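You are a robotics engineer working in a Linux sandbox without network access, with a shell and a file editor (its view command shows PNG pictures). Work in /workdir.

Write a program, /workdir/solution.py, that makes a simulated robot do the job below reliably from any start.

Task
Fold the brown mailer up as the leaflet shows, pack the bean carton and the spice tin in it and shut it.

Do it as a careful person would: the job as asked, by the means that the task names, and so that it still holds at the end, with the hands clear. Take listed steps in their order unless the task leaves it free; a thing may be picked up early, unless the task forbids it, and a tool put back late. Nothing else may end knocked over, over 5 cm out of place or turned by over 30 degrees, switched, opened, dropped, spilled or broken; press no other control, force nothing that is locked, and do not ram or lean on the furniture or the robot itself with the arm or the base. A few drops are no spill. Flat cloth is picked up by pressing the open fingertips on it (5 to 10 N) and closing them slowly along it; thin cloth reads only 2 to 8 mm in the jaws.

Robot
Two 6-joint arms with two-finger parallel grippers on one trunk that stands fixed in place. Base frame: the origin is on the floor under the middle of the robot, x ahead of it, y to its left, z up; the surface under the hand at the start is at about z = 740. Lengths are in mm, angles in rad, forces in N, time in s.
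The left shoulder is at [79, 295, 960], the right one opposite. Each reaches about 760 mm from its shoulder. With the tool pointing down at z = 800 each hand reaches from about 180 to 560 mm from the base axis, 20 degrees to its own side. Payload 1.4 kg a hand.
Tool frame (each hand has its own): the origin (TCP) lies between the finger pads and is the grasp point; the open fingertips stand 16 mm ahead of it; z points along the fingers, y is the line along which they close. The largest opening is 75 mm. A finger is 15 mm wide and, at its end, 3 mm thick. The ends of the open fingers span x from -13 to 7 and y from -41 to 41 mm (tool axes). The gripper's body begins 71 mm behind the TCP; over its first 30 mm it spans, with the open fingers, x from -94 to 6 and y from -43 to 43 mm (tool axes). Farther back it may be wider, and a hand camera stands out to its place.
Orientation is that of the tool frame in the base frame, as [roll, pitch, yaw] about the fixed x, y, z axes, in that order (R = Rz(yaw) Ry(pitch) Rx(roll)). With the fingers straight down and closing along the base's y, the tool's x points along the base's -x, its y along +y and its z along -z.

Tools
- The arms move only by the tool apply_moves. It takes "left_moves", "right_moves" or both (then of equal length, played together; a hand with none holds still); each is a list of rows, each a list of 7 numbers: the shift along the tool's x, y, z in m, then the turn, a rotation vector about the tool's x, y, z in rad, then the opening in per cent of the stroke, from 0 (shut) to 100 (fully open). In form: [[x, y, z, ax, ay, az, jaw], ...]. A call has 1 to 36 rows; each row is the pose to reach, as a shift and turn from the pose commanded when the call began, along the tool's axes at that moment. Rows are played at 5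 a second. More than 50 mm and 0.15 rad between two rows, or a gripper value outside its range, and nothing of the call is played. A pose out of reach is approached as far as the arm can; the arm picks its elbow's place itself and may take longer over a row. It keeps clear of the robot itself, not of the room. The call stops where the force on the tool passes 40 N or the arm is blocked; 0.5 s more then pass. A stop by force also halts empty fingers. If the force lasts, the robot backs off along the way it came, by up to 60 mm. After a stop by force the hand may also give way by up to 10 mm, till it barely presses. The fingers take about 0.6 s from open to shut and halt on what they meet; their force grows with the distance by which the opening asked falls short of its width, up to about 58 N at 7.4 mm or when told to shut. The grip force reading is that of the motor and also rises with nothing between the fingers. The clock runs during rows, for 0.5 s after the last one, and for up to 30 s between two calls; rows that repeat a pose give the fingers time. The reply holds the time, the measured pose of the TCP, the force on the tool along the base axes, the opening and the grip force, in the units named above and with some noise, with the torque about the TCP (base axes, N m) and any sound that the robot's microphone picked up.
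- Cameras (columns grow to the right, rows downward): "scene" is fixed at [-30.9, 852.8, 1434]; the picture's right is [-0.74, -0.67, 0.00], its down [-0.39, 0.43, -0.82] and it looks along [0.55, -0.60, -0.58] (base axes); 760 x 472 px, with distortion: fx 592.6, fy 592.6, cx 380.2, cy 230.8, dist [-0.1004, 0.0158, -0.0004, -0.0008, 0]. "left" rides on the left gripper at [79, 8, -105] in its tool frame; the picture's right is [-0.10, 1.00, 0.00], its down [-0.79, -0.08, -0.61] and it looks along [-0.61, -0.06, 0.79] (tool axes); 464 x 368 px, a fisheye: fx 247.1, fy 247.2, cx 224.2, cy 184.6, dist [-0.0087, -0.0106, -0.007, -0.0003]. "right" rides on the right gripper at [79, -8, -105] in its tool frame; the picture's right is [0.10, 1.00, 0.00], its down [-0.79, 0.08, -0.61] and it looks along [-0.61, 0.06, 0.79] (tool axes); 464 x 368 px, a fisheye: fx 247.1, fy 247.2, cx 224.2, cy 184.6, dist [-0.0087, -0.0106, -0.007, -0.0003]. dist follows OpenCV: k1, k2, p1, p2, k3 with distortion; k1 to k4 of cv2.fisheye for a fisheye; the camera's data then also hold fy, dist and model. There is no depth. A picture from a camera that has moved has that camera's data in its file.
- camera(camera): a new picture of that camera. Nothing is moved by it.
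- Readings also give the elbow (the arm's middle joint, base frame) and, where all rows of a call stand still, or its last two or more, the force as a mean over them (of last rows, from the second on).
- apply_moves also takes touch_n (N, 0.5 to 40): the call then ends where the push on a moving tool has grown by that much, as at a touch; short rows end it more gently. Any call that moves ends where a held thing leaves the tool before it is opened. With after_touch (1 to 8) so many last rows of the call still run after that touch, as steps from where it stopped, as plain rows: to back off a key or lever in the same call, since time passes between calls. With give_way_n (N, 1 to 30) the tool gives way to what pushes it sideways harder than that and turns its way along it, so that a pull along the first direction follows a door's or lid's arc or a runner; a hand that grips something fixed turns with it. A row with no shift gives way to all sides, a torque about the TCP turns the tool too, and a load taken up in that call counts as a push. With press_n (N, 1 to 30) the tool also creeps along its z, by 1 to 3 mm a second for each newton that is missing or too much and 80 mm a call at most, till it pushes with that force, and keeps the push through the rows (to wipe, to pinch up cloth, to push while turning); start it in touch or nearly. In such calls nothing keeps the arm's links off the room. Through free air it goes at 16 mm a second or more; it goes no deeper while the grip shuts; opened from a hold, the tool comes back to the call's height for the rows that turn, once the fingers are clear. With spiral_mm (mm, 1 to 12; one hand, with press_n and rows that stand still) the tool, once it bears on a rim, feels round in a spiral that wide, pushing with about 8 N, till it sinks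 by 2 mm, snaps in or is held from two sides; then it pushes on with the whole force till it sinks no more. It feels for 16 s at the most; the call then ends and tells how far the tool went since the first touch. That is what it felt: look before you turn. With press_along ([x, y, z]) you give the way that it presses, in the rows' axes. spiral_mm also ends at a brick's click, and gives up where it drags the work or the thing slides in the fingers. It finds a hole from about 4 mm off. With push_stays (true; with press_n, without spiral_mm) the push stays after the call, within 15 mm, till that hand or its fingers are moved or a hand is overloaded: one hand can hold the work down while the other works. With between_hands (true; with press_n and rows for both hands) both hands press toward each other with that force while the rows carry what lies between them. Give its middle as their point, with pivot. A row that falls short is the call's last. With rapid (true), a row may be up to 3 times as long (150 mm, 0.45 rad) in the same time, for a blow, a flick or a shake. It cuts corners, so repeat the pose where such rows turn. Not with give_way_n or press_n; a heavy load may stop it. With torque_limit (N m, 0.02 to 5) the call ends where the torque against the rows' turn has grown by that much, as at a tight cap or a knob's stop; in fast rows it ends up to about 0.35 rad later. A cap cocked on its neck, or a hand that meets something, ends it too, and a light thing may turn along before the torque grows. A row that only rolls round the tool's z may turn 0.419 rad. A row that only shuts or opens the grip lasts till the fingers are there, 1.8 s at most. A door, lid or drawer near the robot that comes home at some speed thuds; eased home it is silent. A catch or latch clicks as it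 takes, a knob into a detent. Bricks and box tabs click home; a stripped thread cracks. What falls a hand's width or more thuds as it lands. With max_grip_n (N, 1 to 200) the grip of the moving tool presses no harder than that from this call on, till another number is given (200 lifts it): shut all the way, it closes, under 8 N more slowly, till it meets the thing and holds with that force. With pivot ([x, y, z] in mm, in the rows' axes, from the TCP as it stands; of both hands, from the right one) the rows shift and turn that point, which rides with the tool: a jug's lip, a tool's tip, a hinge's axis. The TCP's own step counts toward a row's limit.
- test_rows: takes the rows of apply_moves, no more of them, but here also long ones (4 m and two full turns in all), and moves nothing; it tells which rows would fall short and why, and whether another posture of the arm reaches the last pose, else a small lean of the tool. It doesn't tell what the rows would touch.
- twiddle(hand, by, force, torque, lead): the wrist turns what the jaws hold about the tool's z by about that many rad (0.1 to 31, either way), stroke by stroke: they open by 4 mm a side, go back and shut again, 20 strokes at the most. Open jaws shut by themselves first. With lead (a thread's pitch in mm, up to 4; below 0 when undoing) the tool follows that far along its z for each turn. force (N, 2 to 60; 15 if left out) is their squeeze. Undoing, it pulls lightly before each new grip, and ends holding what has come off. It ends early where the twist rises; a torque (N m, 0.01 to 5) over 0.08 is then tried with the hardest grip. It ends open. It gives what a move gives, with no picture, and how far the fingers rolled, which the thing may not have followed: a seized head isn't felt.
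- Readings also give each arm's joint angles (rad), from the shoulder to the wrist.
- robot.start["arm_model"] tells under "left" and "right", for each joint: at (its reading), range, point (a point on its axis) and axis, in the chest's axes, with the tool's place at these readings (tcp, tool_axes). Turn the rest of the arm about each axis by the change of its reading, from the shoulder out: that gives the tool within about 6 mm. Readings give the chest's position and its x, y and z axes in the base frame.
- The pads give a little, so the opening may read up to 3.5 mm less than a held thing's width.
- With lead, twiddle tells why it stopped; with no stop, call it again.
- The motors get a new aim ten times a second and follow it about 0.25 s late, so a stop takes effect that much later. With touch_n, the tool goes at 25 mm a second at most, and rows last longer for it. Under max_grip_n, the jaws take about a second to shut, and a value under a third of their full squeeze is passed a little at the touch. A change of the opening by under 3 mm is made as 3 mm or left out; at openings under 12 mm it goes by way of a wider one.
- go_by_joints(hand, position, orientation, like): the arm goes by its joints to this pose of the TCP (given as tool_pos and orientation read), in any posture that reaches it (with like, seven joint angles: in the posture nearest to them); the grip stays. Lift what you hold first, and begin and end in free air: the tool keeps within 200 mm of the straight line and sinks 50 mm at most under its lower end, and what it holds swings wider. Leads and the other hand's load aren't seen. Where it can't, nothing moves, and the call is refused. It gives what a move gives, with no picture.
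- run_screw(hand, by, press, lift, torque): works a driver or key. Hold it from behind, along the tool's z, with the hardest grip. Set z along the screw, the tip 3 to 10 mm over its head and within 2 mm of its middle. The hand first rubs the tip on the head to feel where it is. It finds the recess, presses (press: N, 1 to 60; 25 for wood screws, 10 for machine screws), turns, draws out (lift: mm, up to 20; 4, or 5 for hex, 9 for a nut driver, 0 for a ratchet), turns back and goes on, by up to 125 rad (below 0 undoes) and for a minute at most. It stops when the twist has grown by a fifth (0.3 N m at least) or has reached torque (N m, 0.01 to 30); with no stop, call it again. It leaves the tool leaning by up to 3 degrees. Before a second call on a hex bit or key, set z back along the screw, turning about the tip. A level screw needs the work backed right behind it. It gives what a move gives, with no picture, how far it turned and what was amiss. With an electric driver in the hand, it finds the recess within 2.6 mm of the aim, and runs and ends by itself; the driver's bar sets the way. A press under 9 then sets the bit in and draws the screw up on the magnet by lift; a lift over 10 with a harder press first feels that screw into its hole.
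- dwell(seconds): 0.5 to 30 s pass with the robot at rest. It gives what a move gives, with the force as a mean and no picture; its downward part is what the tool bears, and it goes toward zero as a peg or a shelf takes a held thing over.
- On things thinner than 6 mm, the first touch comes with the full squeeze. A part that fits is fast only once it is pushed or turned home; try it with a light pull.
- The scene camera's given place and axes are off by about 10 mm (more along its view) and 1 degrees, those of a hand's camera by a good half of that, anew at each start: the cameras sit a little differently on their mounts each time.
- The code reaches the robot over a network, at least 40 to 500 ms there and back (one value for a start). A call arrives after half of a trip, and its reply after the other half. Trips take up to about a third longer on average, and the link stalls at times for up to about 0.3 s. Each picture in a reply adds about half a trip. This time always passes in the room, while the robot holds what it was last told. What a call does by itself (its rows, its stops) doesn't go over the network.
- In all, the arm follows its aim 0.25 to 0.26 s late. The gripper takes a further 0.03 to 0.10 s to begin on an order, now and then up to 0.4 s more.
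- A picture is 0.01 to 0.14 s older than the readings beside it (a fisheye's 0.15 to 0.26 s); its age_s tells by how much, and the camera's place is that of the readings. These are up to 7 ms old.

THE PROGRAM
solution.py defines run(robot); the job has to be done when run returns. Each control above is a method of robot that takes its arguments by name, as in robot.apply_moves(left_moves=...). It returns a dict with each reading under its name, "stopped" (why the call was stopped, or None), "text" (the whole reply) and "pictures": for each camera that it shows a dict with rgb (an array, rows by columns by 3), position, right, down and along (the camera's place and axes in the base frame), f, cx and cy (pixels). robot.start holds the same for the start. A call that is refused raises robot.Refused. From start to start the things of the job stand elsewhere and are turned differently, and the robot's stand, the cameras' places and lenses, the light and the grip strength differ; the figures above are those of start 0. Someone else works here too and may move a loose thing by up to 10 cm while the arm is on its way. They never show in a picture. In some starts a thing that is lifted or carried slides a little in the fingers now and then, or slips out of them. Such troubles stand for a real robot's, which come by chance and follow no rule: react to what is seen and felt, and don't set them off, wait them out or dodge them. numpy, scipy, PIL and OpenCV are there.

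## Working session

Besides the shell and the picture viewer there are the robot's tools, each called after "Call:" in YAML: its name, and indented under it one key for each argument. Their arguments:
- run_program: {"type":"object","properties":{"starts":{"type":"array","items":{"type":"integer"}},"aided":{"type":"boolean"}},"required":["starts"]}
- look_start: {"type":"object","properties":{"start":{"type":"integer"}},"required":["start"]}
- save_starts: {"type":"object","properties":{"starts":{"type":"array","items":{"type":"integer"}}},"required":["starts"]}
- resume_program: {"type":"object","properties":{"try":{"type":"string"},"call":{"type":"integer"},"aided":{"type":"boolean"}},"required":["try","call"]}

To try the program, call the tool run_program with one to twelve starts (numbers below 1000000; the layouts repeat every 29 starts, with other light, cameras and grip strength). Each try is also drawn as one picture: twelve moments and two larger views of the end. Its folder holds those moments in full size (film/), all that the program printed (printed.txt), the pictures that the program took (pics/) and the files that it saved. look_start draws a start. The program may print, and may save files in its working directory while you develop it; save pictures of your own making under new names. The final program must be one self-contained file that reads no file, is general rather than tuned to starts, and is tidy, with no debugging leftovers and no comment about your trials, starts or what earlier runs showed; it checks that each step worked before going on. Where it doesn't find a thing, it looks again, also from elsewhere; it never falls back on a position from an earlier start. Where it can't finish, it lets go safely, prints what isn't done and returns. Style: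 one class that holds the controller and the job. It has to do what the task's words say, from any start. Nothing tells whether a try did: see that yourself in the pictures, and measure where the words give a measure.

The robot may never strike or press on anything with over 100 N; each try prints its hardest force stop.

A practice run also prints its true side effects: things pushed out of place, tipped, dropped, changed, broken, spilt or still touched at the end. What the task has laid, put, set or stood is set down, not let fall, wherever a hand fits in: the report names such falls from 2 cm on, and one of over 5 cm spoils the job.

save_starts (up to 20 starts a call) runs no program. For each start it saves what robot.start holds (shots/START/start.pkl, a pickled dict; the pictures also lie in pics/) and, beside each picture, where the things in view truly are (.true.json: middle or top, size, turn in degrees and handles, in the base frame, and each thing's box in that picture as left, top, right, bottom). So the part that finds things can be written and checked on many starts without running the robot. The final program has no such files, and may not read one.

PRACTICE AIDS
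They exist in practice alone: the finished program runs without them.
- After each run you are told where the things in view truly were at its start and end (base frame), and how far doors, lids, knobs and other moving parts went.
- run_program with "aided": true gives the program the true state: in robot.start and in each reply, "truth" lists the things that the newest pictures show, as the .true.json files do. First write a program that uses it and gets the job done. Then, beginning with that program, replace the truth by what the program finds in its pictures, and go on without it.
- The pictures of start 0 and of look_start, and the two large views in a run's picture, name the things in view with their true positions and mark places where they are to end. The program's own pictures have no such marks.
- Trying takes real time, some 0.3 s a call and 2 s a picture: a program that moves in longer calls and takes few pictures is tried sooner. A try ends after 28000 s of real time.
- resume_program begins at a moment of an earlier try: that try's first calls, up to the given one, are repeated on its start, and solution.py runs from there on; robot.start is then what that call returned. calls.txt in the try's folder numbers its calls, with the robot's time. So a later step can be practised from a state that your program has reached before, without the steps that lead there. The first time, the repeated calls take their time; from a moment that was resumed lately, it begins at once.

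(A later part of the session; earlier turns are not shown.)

```bash
cd /workdir; cat src/30_motion.py
```

```text
class Packer:
    """The controller and the job."""

    def __init__(self, robot):
        self.robot = robot
        self.reply = robot.start
        self.arms = {hand: self.new_arm(hand) for hand in HANDS}
        self.box = np.eye(4)
        self.folds = dict.fromkeys(HINGES, 0.0)
        self.clicks = 0
        self.pinned = None
        self.assign('right')

    # ---- Arms

    def new_arm(self, hand):
        model, chest = self.reply['arm_model'][hand], vec(*self.reply['chest position'])
        read = self.read_pose(hand)
        arm = SimpleNamespace(
            zero=np.array(model['at'])[JOINTS], limits=np.array(model['range'])[JOINTS],
            points=np.array(model['point'])[JOINTS] + chest,
            axes=np.array([unit(model['axis'][joint]) for joint in JOINTS]),
            tool=pose(orthonormal(np.transpose(model['tool_axes'])), model['tcp'] + chest),
            mount=inv(read) @ camera_pose(self.reply['pictures'][hand]),
            bias=np.zeros(6), shift=np.zeros(3), drift=np.zeros(6), told=read)
        arm.q = arm.pull = self.read_joints(hand)
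        arm.way = Way(read[:3, :3], apply(read, TIP), np.zeros(3), STROKE)
        return arm

    def read_pose(self, hand):
        axes = Rotation.from_euler('xyz', self.reply[hand + '_orientation']).as_matrix()
        return pose(axes, self.reply[hand + '_tool_pos'])

    def read_joints(self, hand):
        return np.array(self.reply[hand + '_joint angles'])[JOINTS]

    def read_force(self, hand):
        return np.array(self.reply.get(hand + '_mean force', self.reply[hand + '_wrist_force']))

    def read_gap(self, hand):
        return self.reply[hand + '_finger_gap']

    def tool_pose(self, hand):
        """Where the tool truly is, as far as is known."""
        arm = self.arms[hand]
        return pose(origin=arm.shift) @ forward(arm, self.read_joints(hand) + arm.bias)[0]

    def call(self, control, **arguments):
        self.reply = getattr(self.robot, control)(**arguments)
        self.clicks += self.reply['text'].count('click')
        return self.reply

    def picture(self, camera):
        return self.robot.camera(camera=camera)['pictures'][camera]

    def reaches(self, hand, way, margin=.2):
        """Whether the hand gets to the way well within its joints' ranges and off the trunk."""
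        arm = self.arms[hand]
        if ((WRIST[:, :3] - TIP) @ way.axes[0] + way.tip[0] - WRIST[:, 3]).min() < TRUNK:
            return False
        q = inverse(arm, way)
        return q is not None and np.abs(arm.limits.T - q).min() > margin

    def command(self, arm, way):
        """The pose to ask of the soft joints so that the tips get to the way with its force."""
        q = inverse(arm, way, arm.q)
        if q is None:
            raise Snag('a pose is out of reach')
        wrench = np.r_[way.force, np.cross(way.axes @ TIP, way.force)]
        pull = q + forward(arm, q)[1].T @ wrench / 1000 / STIFFNESS
        arm.drift = np.clip(arm.drift + (pull - arm.pull) / (.4 * FRICTION), -1, 1)
        arm.q, arm.pull, arm.way = q, pull, way
        return forward(arm, pull - arm.bias + SAG + FRICTION * arm.drift)[0]

    def settle(self, hand):
        """Take the place where the hand has got to as its aim."""
        arm = self.arms[hand]
        arm.q = arm.pull = self.read_joints(hand) + arm.bias
        frame = forward(arm, arm.q)[0]
        arm.way = Way(frame[:3, :3], apply(frame, TIP), np.zeros(3), arm.way.gap)

    def legs(self, ways):
        """Per leg of the ways, each moving hand's aim; a pin answers the working hand's push."""
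        last = {hand: self.arms[hand].way for hand in HANDS}
        for index in range(max(map(len, ways.values()))):
            leg = {}
            for hand, path in ways.items():
                way = path[min(index, len(path) - 1)]
                leg[hand] = way._replace(tip=way.tip - self.arms[hand].shift,
                                         gap=last[hand].gap if way.gap is None else way.gap)
            if self.pinned and self.helper not in ways:
                answer = leg[self.worker].force * [-.6, -.6, 0] - self.pinned * UP
                leg[self.helper] = last[self.helper]._replace(force=answer)
            last.update(leg)
            yield leg

    def play(self, ways, step=30, hold=0, **options):
        """Move the hands through their ways together, by at most step a row."""
        rows = []
        for leg in self.legs(ways):
            starts = {hand: self.arms[hand].way for hand in leg}
            count = max(max(norm(b.tip - a.tip) / step, norm(unspin(a.axes.T @ b.axes)) / .13,
                            norm(b.force - a.force) / 5, .5)
                        for a, b in zip(starts.values(), leg.values()))
            for share in np.linspace(0, 1, int(np.ceil(count - .01)) + 1)[1:]:
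                row = {}
                for hand in leg:
                    way = blend(starts[hand], leg[hand], share)
                    row[hand] = self.command(self.arms[hand], way), way.gap
                rows += self.bridge(rows[-1] if rows else None, row)
        rows += rows[-1:] * hold
        while rows:
            rows = self.bridge(None, rows[0]) + rows[1:]
            rows = rows[self.send(rows[:36], options):]

    def bridge(self, before, row):
        """The row, after as many rows as the controller needs between it and the one before."""
        starts = {hand: before[hand][0] if before else self.arms[hand].told for hand in row}
        steps = {hand: untwist(inv(starts[hand]) @ row[hand][0]) for hand in row}
        count = 1 + int(max(max(norm(s[:3]) / 48, norm(s[3:]) / .145) for s in steps.values()))
        return [{hand: (starts[hand] @ twist(steps[hand] * index / count), row[hand][1])
                 for hand in row} for index in range(1, count + 1)]

    def send(self, rows, options):
        """Play rows of poses and gaps; gives how many were played."""
        moves = {}
        for hand in rows[0]:
            back = inv(self.arms[hand].told)
            moves[hand + '_moves'] = [
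                (untwist(back @ row[hand][0]) / [1000, 1000, 1000, 1, 1, 1]).tolist()
                + [float(np.clip(100 * row[hand][1] / STROKE, 0, 100))] for row in rows]
            self.arms[hand].told = rows[-1][hand][0]
        reply = self.call('apply_moves', **moves, **options)
        if not reply['stopped'] and 'out of reach' not in reply['text']:
            return len(rows)
        for hand in HANDS:
            self.arms[hand].told = self.read_pose(hand)
        slipped = re.search(r'row (\d+).*held thing left', reply['text'])
        if slipped:
            return max(1, int(slipped[1]))
        for hand in HANDS:
            self.settle(hand)
        self.pinned = None
        raise Snag(reply['stopped'] or 'a pose is out of reach')

    def jump(self, hand, way):
        """Go to a way in free air by the joints."""
        arm = self.arms[hand]
        way = way._replace(tip=way.tip - arm.shift, gap=arm.way.gap)
        q = inverse(arm, way)
        if q is None:
            raise Snag('a pose is out of reach')
        arm.q = q
        told = self.command(arm, way)
        self.call('go_by_joints', hand=hand, position=told[:3, 3].tolist(),
                  orientation=Rotation.from_matrix(told[:3, :3]).as_euler('xyz').tolist(),
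                  like=np.insert(q, 2, 0).tolist())
        arm.told = told

    # ---- Moves in the mailer's frame

    def assign(self, worker, side=1):
        """Name the working hand; with side -1 all ways are mirrored to the mailer's left."""
        self.worker, self.helper = worker, HANDS[worker == 'left']
        self.mirror = vec(side, 1, 1)

    def way(self, axes, tip, force=(0, 0, 0), gap=None):
        frame = self.box[:3, :3] * self.mirror
        return Way(frame @ axes * self.mirror[[1, 0, 2]], apply(self.box, tip * self.mirror),
                   frame @ force, gap)

    def work(self, *ways, **options):
        self.play({self.worker: ways}, **options)

    def help(self, *ways, **options):
        self.play({self.helper: ways}, **options)

    def tip(self, hand):
        return apply(inv(self.box) @ self.tool_pose(hand), TIP) * self.mirror

    def land(self, hand, way):
        """Lower the fingertips onto the surface on which the way lies, and learn their height."""
        self.play({hand: [way._replace(tip=way.tip + 7 * UP)]})
        for depth in range(-3, 16, 2):
            self.play({hand: [way._replace(tip=way.tip - depth * UP)]}, step=3, hold=1)
            height = apply(self.tool_pose(hand), TIP)[2] - way.tip[2]
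            push = self.read_force(hand)[2]
            if push > 9 or (push > 4.5 and height + depth > 2.5):
                self.arms[hand].shift = self.arms[hand].shift - (height + .07 * push) * UP
                return
        raise Snag('the fingers have met no surface')

    def bear_down(self, hand, way, push):
        """Press the fingertips on a surface; gives the force to ask for that push."""
        arm = self.arms[hand]
        self.land(hand, way)
        self.settle(hand)
        anchor = arm.way._replace(tip=arm.way.tip + arm.shift)
        self.play({hand: [anchor._replace(force=-.6 * push * UP)]}, hold=1)
        asked = push * np.clip(.6 * push / max(self.read_force(hand)[2], 1), .5, 1.5)
        self.play({hand: [anchor._replace(force=-asked * UP)]}, hold=1)
        return asked

    def pin(self, axes, x, y, push=20):
        """Hold the mailer's floor down with the helping hand while the other one works."""
        self.help(self.way(axes, (x, y, 22), gap=0))
        self.pinned = self.bear_down(self.helper, self.way(axes, (x, y, 3)), push)

    def let_up(self, hand, height=25):
        arm = self.arms[hand]
        eased = arm.way._replace(tip=arm.way.tip + arm.shift, force=np.zeros(3))
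        self.play({hand: [eased, eased._replace(tip=eased.tip + height * UP)]})

    def unpin(self, height=25):
        self.pinned = None
        self.let_up(self.helper, height)
```

```bash
cd /workdir; cat src/50_job.py src/60_close.py
```

```text
    # ---- Moving the blank

    def slide(self, notches, goal, push=7):
        """Push the blank to the goal between two fingertips that stand in opposite notches."""
        ways = {}
        for hand, notch in zip(HANDS, notches):
            track = notch_track(notch, between(self.box, goal))
            axes = self.leaning(hand, track)
            self.jump(hand, Way(axes, track[0] + 50 * UP, np.zeros(3), None))
            self.play({hand: [Way(axes, track[0] + 20 * UP, np.zeros(3), 0)]})
            self.land(hand, Way(axes, track[0], np.zeros(3), 0))
            ways[hand] = [Way(axes, tip, push * (.7 * step / max(norm(step), 2) - UP), 0)
                          for tip, step in zip(track[1:], np.diff(track, axis=0))]
        for first in [0, *range(1, len(track) - 1, 3)]:
            self.play({hand: ways[hand][first:first + (3 if first else 1)] for hand in HANDS})
            for hand in HANDS:
                self.arms[hand].shift[2] -= apply(self.tool_pose(hand), TIP)[2] - TABLE + .4
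        for hand in HANDS:
            self.let_up(hand, 60)

    def leaning(self, hand, track):
        """Tool axes, leaning in from the hand's side, with which it can follow the track."""
        for tilt in (10, 20, 30):
            for azimuth in (55, 35, 75, 15, 95):
                axes = aim(azimuth if hand == 'right' else -azimuth, tilt)
                if all(self.reaches(hand, Way(axes, tip, 0, 0)) for tip in
                       (track[0] + 50 * UP, *track[::3], track[-1], track[-1] + 60 * UP)):
                    return axes

    # ---- Folding

    def pry(self, axes, edge, inward, hinge, push, lift, upto, follow=0):
        """Raise a panel that lies flat by the friction of a fingertip pushed against its edge."""
        edge, inward, hinge = vec(*edge, 0), vec(*inward, 0), vec(*hinge, 0)
        before = edge - 10 * inward
        self.work(self.way(axes, before + 25 * UP, gap=0))
        self.land(self.worker, self.way(axes, before))
        self.work(self.way(axes, before + 1.5 * UP), self.way(axes, edge + 3 * inward + UP),
                  step=5, hold=1)
        self.work(*[self.way(axes, edge + 3 * inward - UP, share * push * inward - 3 * UP)
                    for share in (0, 0, .33, .67, 1)], hold=1)
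        ways = []
        for angle in range(0, upto + 1, 2):
            swing = hinged(hinge, np.cross(UP, inward), angle)
            point = apply(swing, edge + .5 * UP)
            force = swing[:3, :3] @ (push * inward + lift * min(1, angle / 18) * UP)
            turned = spin(follow * unspin(swing[:3, :3])) @ axes
            ways.append(self.way(turned, point + 3 * inward, force))
        self.work(*ways)
        held = (self.tip(self.worker) - point) @ inward < 20
        self.work(self.way(turned, point - 8 * inward + 5 * UP),
                  self.way(turned, before + (point[2] + 5) * UP), step=20)
        return held

    def on_wall(self, end, angle, reach=56, depth=4.5, force=1):
        """A way with the fingertips at the outer face of the back (end 1) or the front wall."""
        c, s = cos_sin(angle)
        outward, inward = vec(0, end * c, s), vec(0, -end * s, c)
        tip = vec(22 * (end < 0), end * 61.7, 1.5) + reach * outward - depth * inward
        if end > 0:
            axes = across(np.interp(angle, [70, 150], [57, 20]), np.interp(angle, [65, 110], [28, 12]))
        else:
            axes = across(np.interp(angle, [20, 90, 145], [0, -35, -48]), 15)
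        return self.way(axes, np.maximum(tip, (-np.inf, -np.inf, 1)), force * 370 / reach * inward)

    def wall_angle(self, end):
        """The angle of a wall, as told by the fingertips that press on it."""
        _, y, z = self.tip(self.worker) - vec(0, end * 61.7, 1.5)
        return np.degrees(np.arctan2(z, end * y) - np.arcsin(4 / np.hypot(y, z)))

    def press_wall(self, end, angle, target):
        """Press a wall on from this angle till it is at the target, then let it spring back."""
        for _ in range(8):
            short = target - self.wall_angle(end)
            if short < 1.5 or norm(self.read_force(self.worker)) > 24:
                break
            angles = angle + np.linspace(0, min(7, short + 1), 4)[1:]
            self.work(*[self.on_wall(end, a) for a in angles], hold=1)
            angle = angles[-1]
        self.work(*[self.on_wall(end, a, force=np.interp(a, [.6 * target, target], [0, .8]))
                    for a in np.arange(self.wall_angle(end), .55 * target, -10)],
                  self.on_wall(end, 70, 70, 25, 0))

    def crease_wall(self, end, target):
        rest = self.folds[WALLS[end]]
        self.work(self.on_wall(end, min(70, rest), 56, 20, 0),
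                  *[self.on_wall(end, a, force=np.interp(a, [rest, 125], [0, 1]))
                    for a in np.linspace(rest, target - 12, 12)], hold=1)
        self.press_wall(end, target - 12, target)

    def raise_back(self):
        axes = across(57, 28)
        self.work(self.way(axes, (0, 335, 60)))
        self.land(self.worker, self.way(axes, (0, 330, 0)))
        self.work(self.way(axes, (0, 330, 2)), self.way(axes, (0, 265, 2)), step=12, hold=1)
        lift = [self.on_wall(1, a, 200 + .4 * a, np.interp(a, [0, 30, 55], [14, 10, 3]),
                             np.interp(a, [5, 25], [0, 1])) for a in range(4, 65, 4)]
        reach_in = [self.on_wall(1, a, reach, force=0)
                    for a, reach in ((62, 170), (50, 130), (30, 90), (18, 56))]
        sweep = [self.on_wall(1, a, force=np.interp(a, [30, 60], [0, 1])) for a in range(24, 127, 6)]
        self.work(*lift, *reach_in, *sweep, hold=1)
        self.press_wall(1, 126, 136)

    def raise_front(self):
        def under(angle):
            c, s = cos_sin(angle)
            tip = vec(22, -67.8 - 67.4 * c - 1.5 * s, max(.5, 67.4 * s - 1.5 * c - 11.5))
            force = (np.interp(angle, [10, 28], [0, 5.6]) * vec(0, s, c)
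                     + np.interp(angle, [40, 80], [9, 0]) * vec(0, c, -s))
            axes = across(np.interp(angle, [20, 90], [0, -35]), 15)
            return blend(self.way(axes, tip, force, 0), self.on_wall(-1, angle)._replace(gap=0),
                         np.interp(angle, [85, 110], [0, 1]))

        start = self.folds['front']
        self.work(shifted(under(start), self.box[:3, :3] @ (0, -10, 1))._replace(force=np.zeros(3)), step=8)
        self.work(*[under(a) for a in [start, *np.arange(start, 116, 6)]], hold=1)
        self.press_wall(-1, 112, 105)

    def carry(self, goal):
        """Slide the half-folded mailer to the goal by its front wall."""
        c, s = cos_sin(self.folds['front'])
        grip, axes = vec(25, -61.6 - 42 * c, 42 * s), across(0, 15)
        self.work(self.way(axes, grip + 70 * UP, gap=36), self.way(axes, grip), hold=1)
        self.work(self.way(axes, grip, gap=0), hold=3, max_grip_n=20)
        self.settle(self.worker)
        held = inv(self.box) @ pose(self.arms[self.worker].way.axes, self.arms[self.worker].way.tip + self.arms[self.worker].shift + 3 * UP)
        ways = [Way((frame @ held)[:3, :3], (frame @ held)[:3, 3], np.zeros(3), 0)
                for frame in between(self.box, goal)]
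        self.work(*ways, hold=2)
        self.box = goal
        self.work(ways[-1]._replace(tip=ways[-1].tip - 3 * UP, gap=36), hold=3, max_grip_n=200)
        self.let_up(self.worker, 70)

    def fold_ear(self, end, target):
        """Sweep the front (end -1) or the back ear in and past square, low over the floor."""
        axes = aim(135, 47) @ rz(106) if end > 0 else aim(160, 52) @ rz(76)

        def behind(angle):
            c, s = cos_sin(angle)
            return self.way(axes, (100 + 44 * c + 5 * s, end * (64 - 44 * s + 6 * c), 17))

        self.work(self.way(axes, (205, end * 110, 70), gap=0), self.way(axes, (190, end * 110, 17)),
                  self.way(axes, (140, end * 110, 17)))
        self.work(*[behind(a) for a in [*range(-20, target, 20), target]], step=12, hold=1)
        self.work(behind(110), self.way(axes, (130, end * 10, 25)), self.way(axes, (205, end * 10, 70)))

    def roll_side(self):
        """Raise a side wall, roll its inner wall over the ears and press the tabs home."""
        def finger(x, z, lean, force=(0, 0, 0), gap=0):
            return self.way(along(lean, 25), vec(x, -8, z) + ry(lean) @ (gap / 2, 0, 0), force, gap)

        def on_outer(angle):
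            c, s = cos_sin(angle)
            reach, depth = np.interp(angle, [30, 70], [118, 110]), np.interp(angle, [20, 45], [12, 3])
            return finger(103.3 + reach * c + depth * s, max(3, 1.5 + reach * s - depth * c), 58,
                          2.2 * vec(-s, 0, c), np.interp(angle, [45, 90], [0, 58]))

        def on_inner(angle):
            c, s = cos_sin(angle)
            x, z = 103.3 - 42 * s + 3 * c, 69.5 + 42 * c + 3 * s
            return finger(x, z, min(58, np.degrees(np.arctan2(z - 55, 111 - x))),
                          np.interp(angle, [70, 110], [5, 3]) * vec(-c * (c > 0), 0, -s),
                          min(58, np.hypot(z - 55, 111 - x)))

        self.work(finger(262, 30, 30), finger(262, 6, 58), finger(222, 4, 58))
        self.work(*[on_outer(a) for a in range(10, 91, 10)], step=15)
        self.work(*[on_inner(a) for a in range(10, 71, 15)], step=12)
        self.work(*[on_inner(a) for a in range(80, 111, 10)], step=12)
        self.work(finger(68, 40, 0, -3 * UP, 43), finger(76, 24, 0, -3 * UP, 36), step=8, hold=1)
        self.work(finger(76, 24, 0, gap=36)._replace(gap=0), hold=4, max_grip_n=25)
        axes, clicks = along(0, 46), self.clicks
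        self.work(self.way(along(0, 25), (100, -8, 24)), hold=2)
        self.work(self.way(along(0, 25), (100, -8, 24), gap=15), hold=2, max_grip_n=200)
        self.work(self.way(axes, (100, 28, 24)), step=8)
        self.work(self.way(axes, (100, 28, 24), gap=10), hold=5)
        for z in (18, 13, 9, 5, 2, -1, -4):
            self.work(self.way(axes, (100, 28, z)), step=2, hold=1)
            if self.clicks >= clicks + 2 or self.read_force(self.worker)[2] > 33:
                break
        self.work(self.way(axes, (100, 28, 20)), self.way(axes, (100, 28, 20), gap=36), hold=2)
        self.work(self.way(along(0, 25), (100, -8, 110)))

    # ---- Packing

    def pick(self, item, place):
        """Take an item that lies at the place across its width; gives its pose from the tips."""
        hand = item.hand
        for flip, lean in [(flip, lean) for lean in (0, 8, -8, 16, -16) for flip in (0, 180)]:
            axes = place[:3, :3] @ rz(flip) @ rx(lean) @ aim(0, item.tilt)
            way = Way(axes, place[:3, 3], np.zeros(3), STROKE)
            if self.reaches(hand, way) and self.reaches(hand, shifted(way, 60 * UP)):
                break
        self.jump(hand, shifted(way, 70 * UP))
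        self.play({hand: [shifted(way, 40 * UP)]}, hold=2)
        self.land(hand, way)
        self.play({hand: [shifted(way, 3 * UP)]})
        self.play({hand: [shifted(way, 3 * UP)._replace(gap=0)]}, hold=4, max_grip_n=item.squeeze)
        self.play({hand: [shifted(way, 60 * UP)._replace(gap=0)]}, step=12)

    def stow(self, item):
        """Set the item that its hand holds down on the mailer's floor."""
        self.assign(item.hand)
        x, y, yaw = item.berth
        axes = rz(yaw) @ rx(item.lean) @ aim(0, item.tilt)
        low = 6 + item.size[1] / 2 * cos_sin(abs(item.lean))[1]
        above = [self.way(axes, tip) for tip in
                 (vec(.8 * x, -40, 125), vec(.85 * x, -15, 90), vec(.95 * x, y - 10, 40))]
        self.work(*above, self.way(axes, (x, y, low + 5)), step=15)
        self.work(self.way(axes, (x, y, 6)), step=4, hold=1)
        self.work(self.way(axes, (x, y, 6), gap=item.size[1] + 8), hold=3, max_grip_n=200)
        self.work(*above[::-1], step=15)

    # ---- Shutting

    def hold_front(self, push=18):
        """Hold the mailer down by its front wall with the helping hand."""
        axes = aim(0, 42)
        grip = vec(-32, -61.6, 40)
        self.jump(self.helper, self.way(axes, grip - 110 * axes[:, 2]))
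        self.help(self.way(axes, grip - 60 * axes[:, 2], gap=40), self.way(axes, grip), hold=1)
        self.help(self.way(axes, grip, gap=0), hold=3, max_grip_n=40)
        self.settle(self.helper)
        arm = self.arms[self.helper]
        self.help(arm.way._replace(tip=arm.way.tip + arm.shift, force=-push * UP))
        self.pinned = push

    def leave_front(self):
        arm = self.arms[self.helper]
        self.pinned = None
        eased = arm.way._replace(tip=arm.way.tip + arm.shift, force=np.zeros(3))
        self.help(eased)
        self.help(eased._replace(gap=36), hold=2, max_grip_n=200)
        self.help(shifted(eased, -120 * eased.axes[:, 2])._replace(gap=36))

    def outside(self, flap, angle, gap, push=1, off=3.5):
        """A way with the front finger's tip at the outer face of a wing or of the tuck."""
        lean = flap.lean * push * max(0, cos_sin(angle)[0])
        frames = panel_frames({**self.folds, 'lid': self.folds['lid'] + lean, flap.name: angle})
        lid, frame = frames['lid'][:3, :3], frames[flap.name]
        return self.way(lid @ in_plane(flap.slant), apply(frame, (*flap.spot, -off)) - lid[:, 2] * gap / 2,
                        flap.push * push * frame[:3, 2], gap)

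    def pinching(self, flap, angle):
        """A way with one fingertip on the flap, and the other one behind the lid."""
        frames = panel_frames({**self.folds, flap.name: angle})
        x, y, height = apply(inv(frames['lid']) @ frames[flap.name], (*flap.spot, 0))
        return self.way(frames['lid'][:3, :3] @ in_plane(flap.slant),
                        apply(frames['lid'], (x, y, height / 2)), gap=height + 3)

    def fold_flap(self, flap, target):
        """Sweep a flap of the lid in with one finger, then pinch it toward the lid with both."""
        clear = self.outside(flap, 0, 0, 0, 25)
        self.work(shifted(clear, -50 * clear.axes[:, 2]), clear)
        for first in (0,36,72,108):
            self.work(*[self.outside(flap, a, np.interp(a, [30, 80], [0, 62]), min(1, a / 18))
                    for a in range(0, 126, 12) if first<=a<first+36], step=10, hold=1)
        for angle in np.linspace(130, target, 3):
            self.work(self.pinching(flap, angle), step=5, hold=2)

    def leave_flap(self, flap):
        clear = self.outside(flap, 60, 62, 0, 12)
        self.work(self.outside(flap, 125, 56, .5), hold=2, max_grip_n=200)
        self.work(self.outside(flap, 95, 62, 0), clear, step=12)
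        self.work(shifted(clear, -70 * clear.axes[:, 2]))

    def clamp_lid(self):
        """Hold the lid fast in the pinch on its wing."""
        self.work(self.pinching(WING, 176)._replace(gap=0), step=5, hold=4, max_grip_n=50)
```

```bash
cd /workdir; cat dev/harness.py tmp/job.py tmp/d.py
```

```text
import sys,os,glob,pickle,inspect,copy
sys.path.insert(0,'/workdir/dev')
SRC=''.join(open(f).read()+('' if f.endswith(('30_motion.py',)) or int(os.path.basename(f)[:2])>=30 else '\n\n') for f in sorted(glob.glob('/workdir/src/[0-9]*.py')))
open('sol.py','w').write(SRC)
exec(compile(SRC,'sol.py','exec'))
np.set_printoptions(precision=1,suppress=True,linewidth=160)
import lib,cal,box as BX
np.set_printoptions(precision=0,suppress=True,linewidth=160)
NAMES={'front wall':'front','back wall':'back','lid':'lid','tuck flap':'tuck'}
for s_,S_ in (('right',1),('left',-1)):
    for a_,c_ in (('front ear',)*2,('back ear',)*2,('lid wing','wing'),('outer wall','outer'),('wall top','ridge'),('inner wall','inner')): NAMES[s_+' '+a_]=(c_,S_)
SHORT={k:(k if isinstance(k,str) else {'front ear':'fear','back ear':'bear','ridge':'top'}.get(k[0],k[0])+'RL'[k[1]<0]) for k in HINGES}
def tfolds(truth): return {NAMES[n]:t['now'] for n,t in truth.items() if n in NAMES}
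def tbox(truth): t=truth['brown mailer']; return flat_pose(*t['centre'][:2],t['yaw'])
class Dev(Packer):
    aided=True; verbose=False; clear=True
    def __init__(s,robot):
        Packer.__init__(s,robot); s.n=0; s.truth={}; s.boot(); s.note(robot.start)
    def boot(s): s.states={}; s.shots=[]; s.trace=open('trace.txt','w'); s.warned=set()
    def note(s,r):
        for t in r.get('truth',[]) or []: s.truth[t['name'].replace('brown mailer ','')]=t
    def snap(s):
        d={k:v for k,v in s.__dict__.items() if k not in('robot','states','shots','trace','warned')}; d['reply']={k:v for k,v in s.reply.items() if k!='pictures'}
        s.states[s.n]=pickle.dumps(d)
    def save(s): s.snap(); pickle.dump(s.states,open('states.pkl','wb')); pickle.dump(s.shots,open('shots.pkl','wb')); s.trace.flush()
    def out(s,*a,show=False):
        print(*a,file=s.trace)
        if show or s.verbose: print(*a)
    def call(s,control,**kw):
        s.n+=1; r=Packer.call(s,control,**kw); s.note(r)
        extra=[l[:130] for l in r['text'].split('\n') if l and not l.startswith(('t:','left_','right_','chest','left joints','right joints','stops so far','left picture','right picture','picture'))]
        if extra and control!='camera': s.out('  [%d]'%s.n,extra,show=True)
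        return r
    def where(s):
        for f in inspect.stack(0)[2:]:
            if f.function not in('play','work','help','jump','land','bear_down','let_up'): return '%s:%d'%(f.function,f.lineno)
    def status(s,tag='',hands=None,show=False):
        o='[%d] %s'%(s.n,tag)
        for h in hands or [s.worker]: o+=' %s(%.0f %.0f %.1f) F(%.0f %.0f %.0f)'%(h[0],*s.tip(h),*(s.box[:3,:3].T@s.read_force(h)*s.mirror))+(' g%.1f/%.0f'%(s.read_gap(h),s.reply[h+'_grip_force']) if s.read_gap(h)>1 else '')
        if 'brown mailer' in s.truth:
            m=s.truth['brown mailer']; b=' | %d %d %d %d%s '%(*m['centre'],m['yaw'],' tilt %s'%m['tilt'] if m['tilt'] else ''); o+=b if show or b!=getattr(s,'lastb',0) else ' | '; s.lastb=b
            f=tfolds(s.truth); old=getattr(s,'shown',{}); o+=' '.join('%s=%.0f'%(SHORT[k],a) for k,a in f.items() if abs(a-old.get(k,0))>(1.5 if not show else -1) and (not show or abs(a)>1))
            s.shown={k:a if abs(a-old.get(k,0))>1.5 else old.get(k,0) for k,a in f.items()}
        s.out(o,show=show)
    def check(s):
        if not(s.clear and 'brown mailer' in s.truth): return
        ang={SHORT[k]:a for k,a in tfolds(s.truth).items()}; M=tbox(s.truth)
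        for h in HANDS:
            for m in BX.check(h,inv(M)@s.tool_pose(h),s.read_gap(h)/.75,ang,M,lim=5,q0=s.read_joints(h)).split(' | '):
                if m and not m.startswith(('tip','fing')) and (h,m) not in s.warned: s.warned.add((h,m)); s.out('     !',h,m)
        g=BX.gap(s.tool_pose('left'),s.tool_pose('right'))
        if -500<g<8: s.out('     ! GAP',g)
    def command(s,arm,way):
        r=Packer.command(s,arm,way); s.rec.append((HANDS[arm is s.arms['right']],arm.q.copy(),way.gap,arm.shift)); return r
    def pathcheck(s,f0,qs,M):
        import coll
        f1=tfolds(s.truth) if s.aided else s.folds; worst={}
        ang={SHORT[k]:a for k,a in f0.items()}; moving={SHORT[k] for k in f0 if abs(f0[k]-f1.get(k,0))>6}
        for n,(p,*_) in BX.PAN.items():
            if p in moving: moving.add(n)
        for i,(h,q,gap,sh) in enumerate(s.rec):
            qs[h]=q; G=inv(M)@pose(origin=sh)@forward(s.arms[h],q)[0]
            g=coll.gapq(qs['left'],qs['right'])
            if g<12 and g<worst.get('GAP',(99,))[0]: worst['GAP']=(g,apply(G,TIP))
            for m in BX.check(h,G,gap/.75,ang,M,lim=4,q0=q).split(' | '):
                if not m or m.startswith(('tip','fing','UNR')) or m.split()[0].split('-')[-1] in moving: continue
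                k,v=m.rsplit(' ',1); k=h[0]+' '+k
                if float(v)<worst.get(k,(999,))[0]: worst[k]=(float(v),apply(G,TIP))
        worst={k:v for k,v in worst.items() if (k,round(v[0])) not in getattr(s,'said',())}; s.said=getattr(s,'said',set())|{(k,round(v[0])) for k,v in worst.items()}
        if worst: s.out('     !',' '.join('%s %.0f@%s'%(k,v,str(p.round()).replace('. ',' ').replace('  ',' ')) for k,(v,p) in worst.items()))
    def play(s,ways,**kw):
        s.snap(); s.rec=[]; f0=dict(tfolds(s.truth) if s.aided else s.folds); qs={h:s.arms[h].q for h in HANDS}
        M=tbox(s.truth) if s.aided else s.box
        try: Packer.play(s,ways,**kw)
        finally:
            if inspect.stack(0)[1].function!='land':
                s.status(s.where(),list(ways))
                if s.clear: s.pathcheck(f0,qs,M)
            s.rec=[]
    def jump(s,h,w): s.snap(); s.rec=[]; Packer.jump(s,h,w)
    def land(s,h,w): Packer.land(s,h,w); s.out('   land',h,'%.1f'%s.arms[h].shift[2],s.read_force(h))
    def picture(s,c):
        s.snap(); s.n+=1; r=s.robot.camera(camera=c); s.note(r); p=r['pictures'][c]
        s.shots.append(dict(n=s.n,cam=c,pic=p,truth=copy.deepcopy(s.truth),state=s.states[s.n-1])); return p
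    pic=picture
    def tpark(s,name,h,to):
        t=s.truth[name]; c=vec(*t['centre'][:2],743); rad=np.degrees(np.arctan2(c[1]-(300 if h=='left' else -300),c[0]-60))
        R=aim((t['yaw']-rad+90)%180-90+rad,15); W=lambda p,z,g=None: Way(R,vec(p[0],p[1],z),np.zeros(3),g)
        s.jump(h,W(c,800)); s.play({h:[W(c,790,75),W(c,745)]},hold=2); s.play({h:[W(c,745,0)]},hold=3,max_grip_n=12)
        s.play({h:[W(c,790),W(to,790),W(to,750)]},hold=1); s.play({h:[W(to,744)]},step=4,hold=1); s.play({h:[W(to,744,75)]},hold=2,max_grip_n=200); s.play({h:[W(to,830)]})
    def away(s,h): s.jump(h,Way(aim(20 if h=='right' else -20,0),vec(320,300 if h=='left' else -300,880),np.zeros(3),None))
    def peek(s):
        s.box=s.off@tbox(s.truth); s.folds.update(tfolds(s.truth))
    def old_calibrate(s):
        M=tbox(s.truth); obs={h:[] for h in HANDS}; op={h:[] for h in HANDS}
        cals={h:cal.Cal(lib.Kin(s.robot.start['arm_model'][h]),s.arms[h].mount) for h in HANDS}
        for h,sg in (('left',1),('right',-1)):
            for p,az,tl in [((330,100,930),-20,-5),((400,60,860),-90,0),((300,20,850),0,10),((420,100,870),20,-15),((350,30,880),-70,-5)]:
                s.jump(h,Way(aim(sg*az,tl),vec(*p)*[1,sg,1]-16*UP,np.zeros(3),None)); s.call('dwell',seconds=.5); pic=s.pic(h)
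                C,k,e=cal.fit_flat(pic,inv(lib.camT(pic))@M,wins=(36,24,12,6,3,3)); op[h].append(pic)
                if k>120: obs[h].append((pic,s.read_joints(h),C,cal.flat_info(pic,C)))
            s.jump(h,Way(aim(0,0),vec(300,sg*280,884),np.zeros(3),None))
        s.box,r=cal.bundle(cals,obs,{h:cal.mount_obs(op[h],cals[h].nominal) for h in HANDS},M); s.off=s.box@inv(M)
        for h in HANDS:
            a=s.arms[h]; a.bias=cals[h].dq; a.mount=twist(cals[h].mx)@a.mount; s.settle(h); s.out(h,len(obs[h]),np.degrees(a.bias))
def resume(robot,run,n):
    st=pickle.load(open(glob.glob('/workdir/runs/%s*/states.pkl'%run)[0],'rb')); s=Dev.__new__(Dev); s.__dict__.update(pickle.loads(st[n])); s.robot=robot; s.boot(); return s
def guard(s,f):
    try: f(s)
    except Snag as e: s.out('SNAG',e,show=True); import traceback; print([(x.name,x.lineno) for x in traceback.extract_tb(e.__traceback__)])
    finally: s.status('end',HANDS,show=True); s.save()

class Dry(Dev):
    """No robot: moves are only checked."""
    aided=False
    def call(s,c,**k): s.n+=1; return dict(stopped=None,text='')
    def snap(s): pass
    def status(s,tag='',*a,**k): s.tag=tag
    def out(s,*a,**k): print(s.tag,*a)
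    def tool_pose(s,h): a=s.arms[h]; return pose(origin=a.shift)@forward(a,a.q)[0]
    def read_force(s,h): return np.zeros(3)
    def settle(s,h): pass
    def land(s,h,w): s.play({h:[w]})
    def bear_down(s,h,w,p): s.play({h:[w]}); return p
def dry(run,n,box=None,**folds):
    st=pickle.load(open(glob.glob('/workdir/runs/%s*/states.pkl'%run)[0],'rb')); s=Dry.__new__(Dry); s.__dict__.update(pickle.loads(st[n])); s.tag=''
    s.folds.update(tfolds(s.truth)); s.box=tbox(s.truth) if box is None else flat_pose(*box)
    for k in HINGES:
        if SHORT[k] in folds: s.folds[k]=folds[SHORT[k]]
    return s
def clearance(s,h,way,skip=('base',),parts_skip=('tip',),**ang):
    """min distance hand-panels, (value,what); None if out of reach"""
    import coll
    q=inverse(s.arms[h],way)
    if q is None: return (-99,'unreach'),None
    a={SHORT[k]:v for k,v in s.folds.items()}; a.update(ang); G=inv(s.box)@forward(s.arms[h],q)[0]; C=coll.centres(h,q)
    parts={k:(apply(G,P),r) for k,(P,r) in BX.handpts((way.gap or 0)/.75).items() if k not in parts_skip}; parts['wrist']=(apply(inv(s.box),C[6:13]),coll.SP[6:13,4]-3)
    o=[((BX.pdist(apply(inv(F),P),BX.PAN[n][3])-r).min(),k+'-'+n) for n,F in BX.panels(a).items() if n not in skip for k,(P,r) in parts.items()]
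    o+=[((C[7:,0]-coll.SP[7:,4]).min()-165,'trunk'),(np.degrees(np.abs(s.arms[h].limits.T-q).min())-5,'limit')]
    o+=[((parts[k][0][:,2]-parts[k][1]).min(),k+'-table') for k in ('body','cam','wrist')]
    v=min(o); return (round(v[0]),v[1]),q
def job(s):
    s.peek(); s.assign('right'); s.jump(s.worker,s.way(rx(98)@in_plane(60),(230,75,185))); s.hold_front(); s.peek()
    s.fold_flap(WING,170); s.leave_flap(WING); s.status('wing',show=True)
    s.work(s.way(rx(98)@in_plane(60),(250,40,190))); s.leave_front(); s.help(s.way(aim(0,42),(-220,-70,150)))
    s.peek(); s.assign('left',-1); s.jump(s.worker,s.way(rx(98)@in_plane(60),(230,75,185))); s.hold_front(); s.peek()
    s.fold_flap(WING,160); s.clamp_lid(); s.leave_front(); s.help(s.way(aim(0,42),(-220,-70,150))); s.peek()
    s.assign('right'); s.pinned=.1; s.work(s.way(rx(98)@in_plane(55),(220,70,220)))
    s.fold_flap(TUCK,142); s.leave_flap(TUCK); s.pinned=None
    s.assign('left',-1); s.leave_flap(WING); s.status('done',show=True)
import sys; sys.path.insert(0,'/workdir/dev')
from harness import *
exec(open('job.py').read())
s=dry('094',371); s.peek=lambda:None; job(s)
s.folds['wing',-1]=176; s.assign('left',-1); w=s.pinching(WING,176)
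for t in (0,90,120,142): print(t,clearance(s,'left',w,skip=('base','lid','wingL'),tuck=t)[0])
```

```bash
cd /workdir; ls runs | tail -12; ls runs/095*; ls runs/095*/film; cat dev/box.py dev/coll.py; cat runs/095*/trace.txt | cut -c1-170 | head -70
```

```text
085_start12
086_start12
087_start12
088_start12
089_start12
090_start12
091_start12
092_start12
093_start12
094_start12
095_start12
096_start12
calls.txt
film
film.png
printed.txt
shots.pkl
sol.py
solution.py
states.pkl
trace.txt
00_618s.png
01_618s.png
02_651s.png
03_651s.png
04_687s.png
05_687s.png
06_725s.png
07_725s.png
08_763s.png
09_763s.png
10_804s.png
11_804s.png
from coll import *
def mirror(P): return [(-x,y) for x,y in P[::-1]]
def both(P): return P+mirror(P)
# name: parent, point on hinge, axis, outline
PAN={'base':(None,None,None,both([(103.3,-61.6),(103.3,61.6)])),
 'front':('base',(0,-61.6),(-1,0),both([(10,-129),(100,-129),(100,-61.6)])),
 'back':('base',(0,61.7),(1,0),both([(100,61.7),(100,129.6)])),
 'lid':('back',(0,129.6),(1,0),both([(92,129.6),(92,249.3)])),
 'tuck':('lid',(0,249.3),(1,0),both([(86,249.3),(86,292),(81,304),(69,310.5)]))}
SIDE={'fear':('front',100,[(100,-128),(131,-125),(155.5,-112),(155.5,-67),(100,-66)]),
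 'bear':('back',100,[(100,66),(155.5,67),(155.5,112),(131,125),(100,128)]),
 'wing':('lid',92,[(92,133),(110,140.5),(122,150),(133,162),(143,175),(149,185),(149,222),(92,243)]),
 'outer':('base',103.3,[(103.3,-62),(171.3,-62),(171.3,62),(103.3,62)]),
 'top':('outer',171.3,[(171.3,-58.5),(178,-58.5),(178,58.5),(171.3,58.5)]),
 'inner':('top',178,[(178,-58.5),(242,-55.7),(242,-45),(245,-42),(245,-23),(242,-20),(242,20),(245,23),(245,42),(242,45),(242,55.7),(178,58.5)])}
for n,(p,x,P) in SIDE.items():
    for s,sg in (('R',1),('L',-1)): PAN[n+s]=(p+s if p in SIDE else p,(sg*x,0),(0,-sg),P if sg>0 else mirror(P))
def panels(ang):
    F={}
    for n,(p,h,a,P) in PAN.items():
        if p is None: F[n]=T(None,[0,0,1.5]); continue
        R=rv(A(*a,0)*np.radians(ang.get(n,0))); h=A(*h,0); F[n]=F[p]@T(R,h-R@h)
    return F
def pdist(P,poly):
    poly=np.array(poly,float); a=poly; b=np.roll(poly,-1,0); d=b-a; v=P[:,None,:2]-a
    t=np.clip((v*d).sum(-1)/(d*d).sum(-1),0,1); e=np.linalg.norm(v-t[...,None]*d,axis=-1).min(1)
    cr=((a[:,1]>P[:,None,1])!=(b[:,1]>P[:,None,1]))&(P[:,None,0]<a[:,0]+d[:,0]*(P[:,None,1]-a[:,1])/np.where(d[:,1]==0,1e-9,d[:,1]))
    return np.hypot(np.where(cr.sum(1)%2==1,0,e),P[:,2])-1.5
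def handpts(jaw):
    g=jaw*.375; out={}; zs=np.arange(16,-57,-3.)
    xi=np.interp(-zs,[-16,-12,0,20,40,55],[3,-3.5,-15,-29,-46,-94]); th=np.interp(-zs,[-16,-11,0,10,20,40,56],[2.8,3.8,5.8,7.3,11,19.3,25])
    P=[(x,s*(g+t),z) for z,x0,t0 in zip(zs,xi,th) for x in np.linspace(x0,6.5,int((6.5-x0)/4)+2) for s in (1,-1) for t in (0,t0)]
    P=np.array(P); out['tip']=(P[P[:,2]>4],0); out['fing']=(P[P[:,2]<=4],0)
    out['body']=(np.array([(x,y,z) for x in np.linspace(-94,6,15) for y in np.linspace(-43,43,13) for z in np.linspace(-71,-101,5) if x in(-94,6) or abs(y)==43 or z in(-71,-101)]),0)
    out['cam']=(np.array([(x,0,-120) for x in range(0,91,6)]),17); out['mot']=(np.array([(-44,0,z) for z in range(-110,-180,-10)]),30)
    return out
def check(h,G,jaw,ang,M,lim=12,q0=None):
    q,e=K[h].ik(M@G,q0)
    if e>.2: return 'UNREACH %.0f q%s'%(e,np.degrees(q).round(0))
    parts={k:(xf(G,P),r) for k,(P,r) in handpts(jaw).items()}; C=centres(h,q)
    parts['wrist']=(xf(inv(M),C[6:13]),SP[6:13,4]-3); o=[]
    for n,F in panels(ang).items():
        for k,(P,r) in parts.items():
            d=(pdist(xf(inv(F),P),PAN[n][3])-r).min()
            if d<(lim if k not in('tip','fing') else 5) : o.append('%s-%s %.0f'%(k,n,d))
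    for k in ('body','cam','wrist'):
        P,r=parts[k]
        if (P[:,2]-r).min()<lim: o.append('%s-table %.0f'%(k,(P[:,2]-r).min()))
        W=xf(M,P); d=(np.hypot(np.maximum(W[:,0]-135,0),np.maximum(np.maximum(885-W[:,2],W[:,2]-925),0))-r).min()
        if d<25: o.append('%s-shelf %.0f'%(k,d))
    xm=(C[7:,0]-SP[7:,4]).min()
    if xm<172: o.append('near-robot %.0f'%xm)
    m=np.degrees(np.minimum(q-K[h].rng[:,0],K[h].rng[:,1]-q))
    if m.min()<10: o.append('J%d lim %.0f'%(m.argmin()+1,m.min()))
    return ' | '.join(o)
from scipy.spatial import cKDTree
_gap=gap
def gap(L,R,M=np.eye(4),jl=0,jr=0):
    g=_gap(L,R,M)
    if g<-500: return g
    a,b=handpts(jl),handpts(jr)
    for P,r in a.values():
        t=cKDTree(xf(L,P))
        for Q,r2 in b.values(): g=min(g,t.query(xf(R,Q))[0].min()-r-r2-5)
    return round(g)
from lib import *
SP=np.load('/workdir/dev/spheres.npy'); FI=SP[:,0].astype(int)
_am=pickle.load(open('/workdir/shots/12/start.pkl','rb'))['arm_model']; K={h:Kin(_am[h]) for h in ('left','right')}
def frames(h,q):
    M,pt,ax=K[h].fk(q,links=True); sg=1 if h=='left' else -1
    F=[]
    for a,b_,y in ((1,2,ax[1]),(2,3,ax[2]),(3,4,ax[3])):
        x=unit(pt[b_]-pt[a]); y=unit(y-x*(x@y)); F.append(T(np.c_[x,y,np.cross(x,y)],pt[a]))
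    z=M[:3,2]; x=unit(ax[4]-z*(z@ax[4])); F.append(T(np.c_[x,np.cross(z,x),z],pt[5]))
    F.append(M@np.diag([1,sg,1,1.])); return np.array(F)
def centres(h,q):
    F=frames(h,q)[FI]; return np.einsum('sij,sj->si',F[:,:3,:3],SP[:,1:4])+F[:,:3,3]
def gapq(ql,qr):
    a,b=centres('left',ql),centres('right',qr)
    return (np.linalg.norm(a[:,None]-b[None],axis=-1)-SP[:,4,None]-SP[None,:,4]).min()
def gap(L,R,M=np.eye(4)):
    ql,e1=K['left'].ik(M@L); qr,e2=K['right'].ik(M@R)
    if e1>.2: return -1000
    if e2>.2: return -2000
    return round(gapq(ql,qr))
[385] job:4 l(260 20 190.0) F(2 3 -1) g59.7/0 | 
     ! l J6 lim 4@[-259  17 190.]
[386] leave_front:688 r(-28 -63 39.0) F(1 1 -3) g2.7/33 | 
[387] leave_front:689 r(-28 -61 40.6) F(1 3 -2) g35.3/0 | 447 -12 741 -90 
[388] leave_front:690 r(-110 -61 125.9) F(-0 0 -1) g35.3/0 | 
[389] job:4 r(-219 -69 148.6) F(1 -3 0) g35.3/0 | 
[392] hold_front:677 l(-33 -64 37.8) F(-1 -1 1) g40.7/0 | 
[393] hold_front:678 l(-32 -63 37.5) F(-1 -1 0) g2.7/33 | 448 -12 741 -90 lid=6
[394] hold_front:681 l(-36 -68 32.4) F(-0 0 21) g2.7/33 | 448 -12 742 -90 
[395] fold_wing:708 r(136 76 136.9) F(1 5 -1) | 
[396] fold_wing:709 r(69 45 134.1) F(3 -4 1) g52.1/0 | innerR=97 topR=82 lid=1 wingR=120
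[397] fold_wing:712 r(65 40 129.4) F(2 -0 0) g36.1/1 | 448 -12 741 -90 lid=6 wingR=131
[398] fold_wing:712 r(59 42 129.0) F(3 -4 0) g26.6/0 | 448 -12 742 -90 lid=7 wingR=146
[399] fold_wing:712 r(53 49 129.8) F(2 -4 0) g14.8/1 | 448 -12 741 -90 wingR=163
[400] fold_wing:713 r(68 45 133.5) F(-0 3 -1) g52.1/0 | 448 -12 742 -90 lid=4 wingR=125
[401] fold_wing:714 r(122 49 132.5) F(-0 0 1) g60.0/0 | lid=5 wingR=88
[402] fold_wing:715 r(182 47 167.7) F(-2 -4 0) g60.0/0 | 
[402] wing r(182 47 167.7) F(-2 -4 0) g60.0/0 | 448 -12 742 -90 innerR=97 topR=82 outerR=90 fearR=90 innerL=95 bearR=90 topL=84 fearL=90 outerL=90 front=90 bearL=90 back=
[403] job:7 r(169 46 288.9) F(-0 -3 -1) g60.0/0 | 
     ! r J4 lim 6@[170 40 290.]
[404] bend_tuck:726 r(41 48 213.9) F(1 0 1) g50.5/0 | 
[405] bend_tuck:727 r(40 49 211.5) F(1 -2 -0) g6.5/0 | 
[406] bend_tuck:730 r(43 39 207.2) F(1 1 1) g6.5/4 | 448 -12 741 -90 lid=11 tuck=9
  [407] ['the left forearm leant on something, up to 5 N']
[407] bend_tuck:730 r(43 46 205.1) F(2 2 1) g7.2/10 | 448 -12 742 -90 lid=6 tuck=40
  [408] ['the left forearm leant on something, up to 12 N', 'stopped in row 5 (right hand): the held thing left the tool; the commanded pose is now the measured one']
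[408] bend_tuck:730 r(43 49 191.4) F(1 -0 0) g6.1/2 | 448 -13 741 -91 lid=8 tuck=64
  [409] ['the left forearm leant on something, up to 26 N']
[409] bend_tuck:731 r(52 28 190.1) F(-3 6 -16) g7.6/11 | 462 -28 747 -94 tilt 3 front=84 lid=27 tuck=26
  [410] ['the left forearm leant on something, up to 27 N']
[410] bend_tuck:733 r(43 25 200.3) F(-1 1 -5) g39.5/0 | 460 -22 741 -93 front=86 lid=19 tuck=44
  [411] ['the left forearm leant on something, up to 12 N']
[411] bend_tuck:734 r(88 -3 243.5) F(-2 1 0) g39.5/0 | 459 -21 741 -93 tuck=46
     ! l wrist-tuck -6@[-38 -83 38.]
[411] bent r(88 -3 243.5) F(-2 1 0) g39.5/0 | 459 -21 741 -93 innerR=97 topR=82 outerR=90 fearR=90 innerL=95 bearR=90 topL=84 fearL=90 outerL=90 front=86 bearL=90 back=88
[412] crease_tuck:739 r(40 -0 236.6) F(1 -2 -0) | 
[413] crease_tuck:742 r(40 -13 210.9) F(-1 4 0) | 
[414] crease_tuck:742 r(42 -41 183.8) F(-0 3 4) | 459 -21 743 -93 tilt 1 lid=27 tuck=58
[415] crease_tuck:742 r(37 -39 176.8) F(0 0 9) | 459 -21 742 -93 tuck=62
     ! l body-tuck -1@[-37 -82 38.]
[416] crease_tuck:742 r(34 -31 176.3) F(2 -2 11) | 459 -21 741 -93 
[417] crease_tuck:742 r(32 -18 176.4) F(0 -3 9) | 
[418] crease_tuck:742 r(31 -7 176.4) F(-1 -2 9) | 
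[419] crease_tuck:742 r(37 10 175.6) F(-1 -1 7) | 459 -21 742 -93 tuck=46
[420] crease_tuck:742 r(41 24 170.5) F(1 -4 7) | 459 -21 741 -93 tuck=51
[421] crease_tuck:742 r(40 36 168.3) F(-0 -2 7) | 459 -20 741 -93 
[422] crease_tuck:745 r(40 -11 220.9) F(0 -2 -1) | 457 -21 742 -93 tilt 1 tuck=35
[422] creased r(40 -11 220.9) F(0 -2 -1) | 457 -21 742 -93 tilt 1 innerR=97 topR=82 outerR=90 fearR=90 innerL=95 bearR=90 topL=84 fearL=90 outerL=90 front=87 bearL=90 bac
[422] end l(-36 -70 33.5) F(1 1 10) g2.3/32 r(40 -11 220.9) F(0 -2 -1) | 457 -21 742 -93 tilt 1 innerR=97 topR=82 outerR=90 fearR=90 innerL=95 bearR=90 topL=84 fearL=90 o
```

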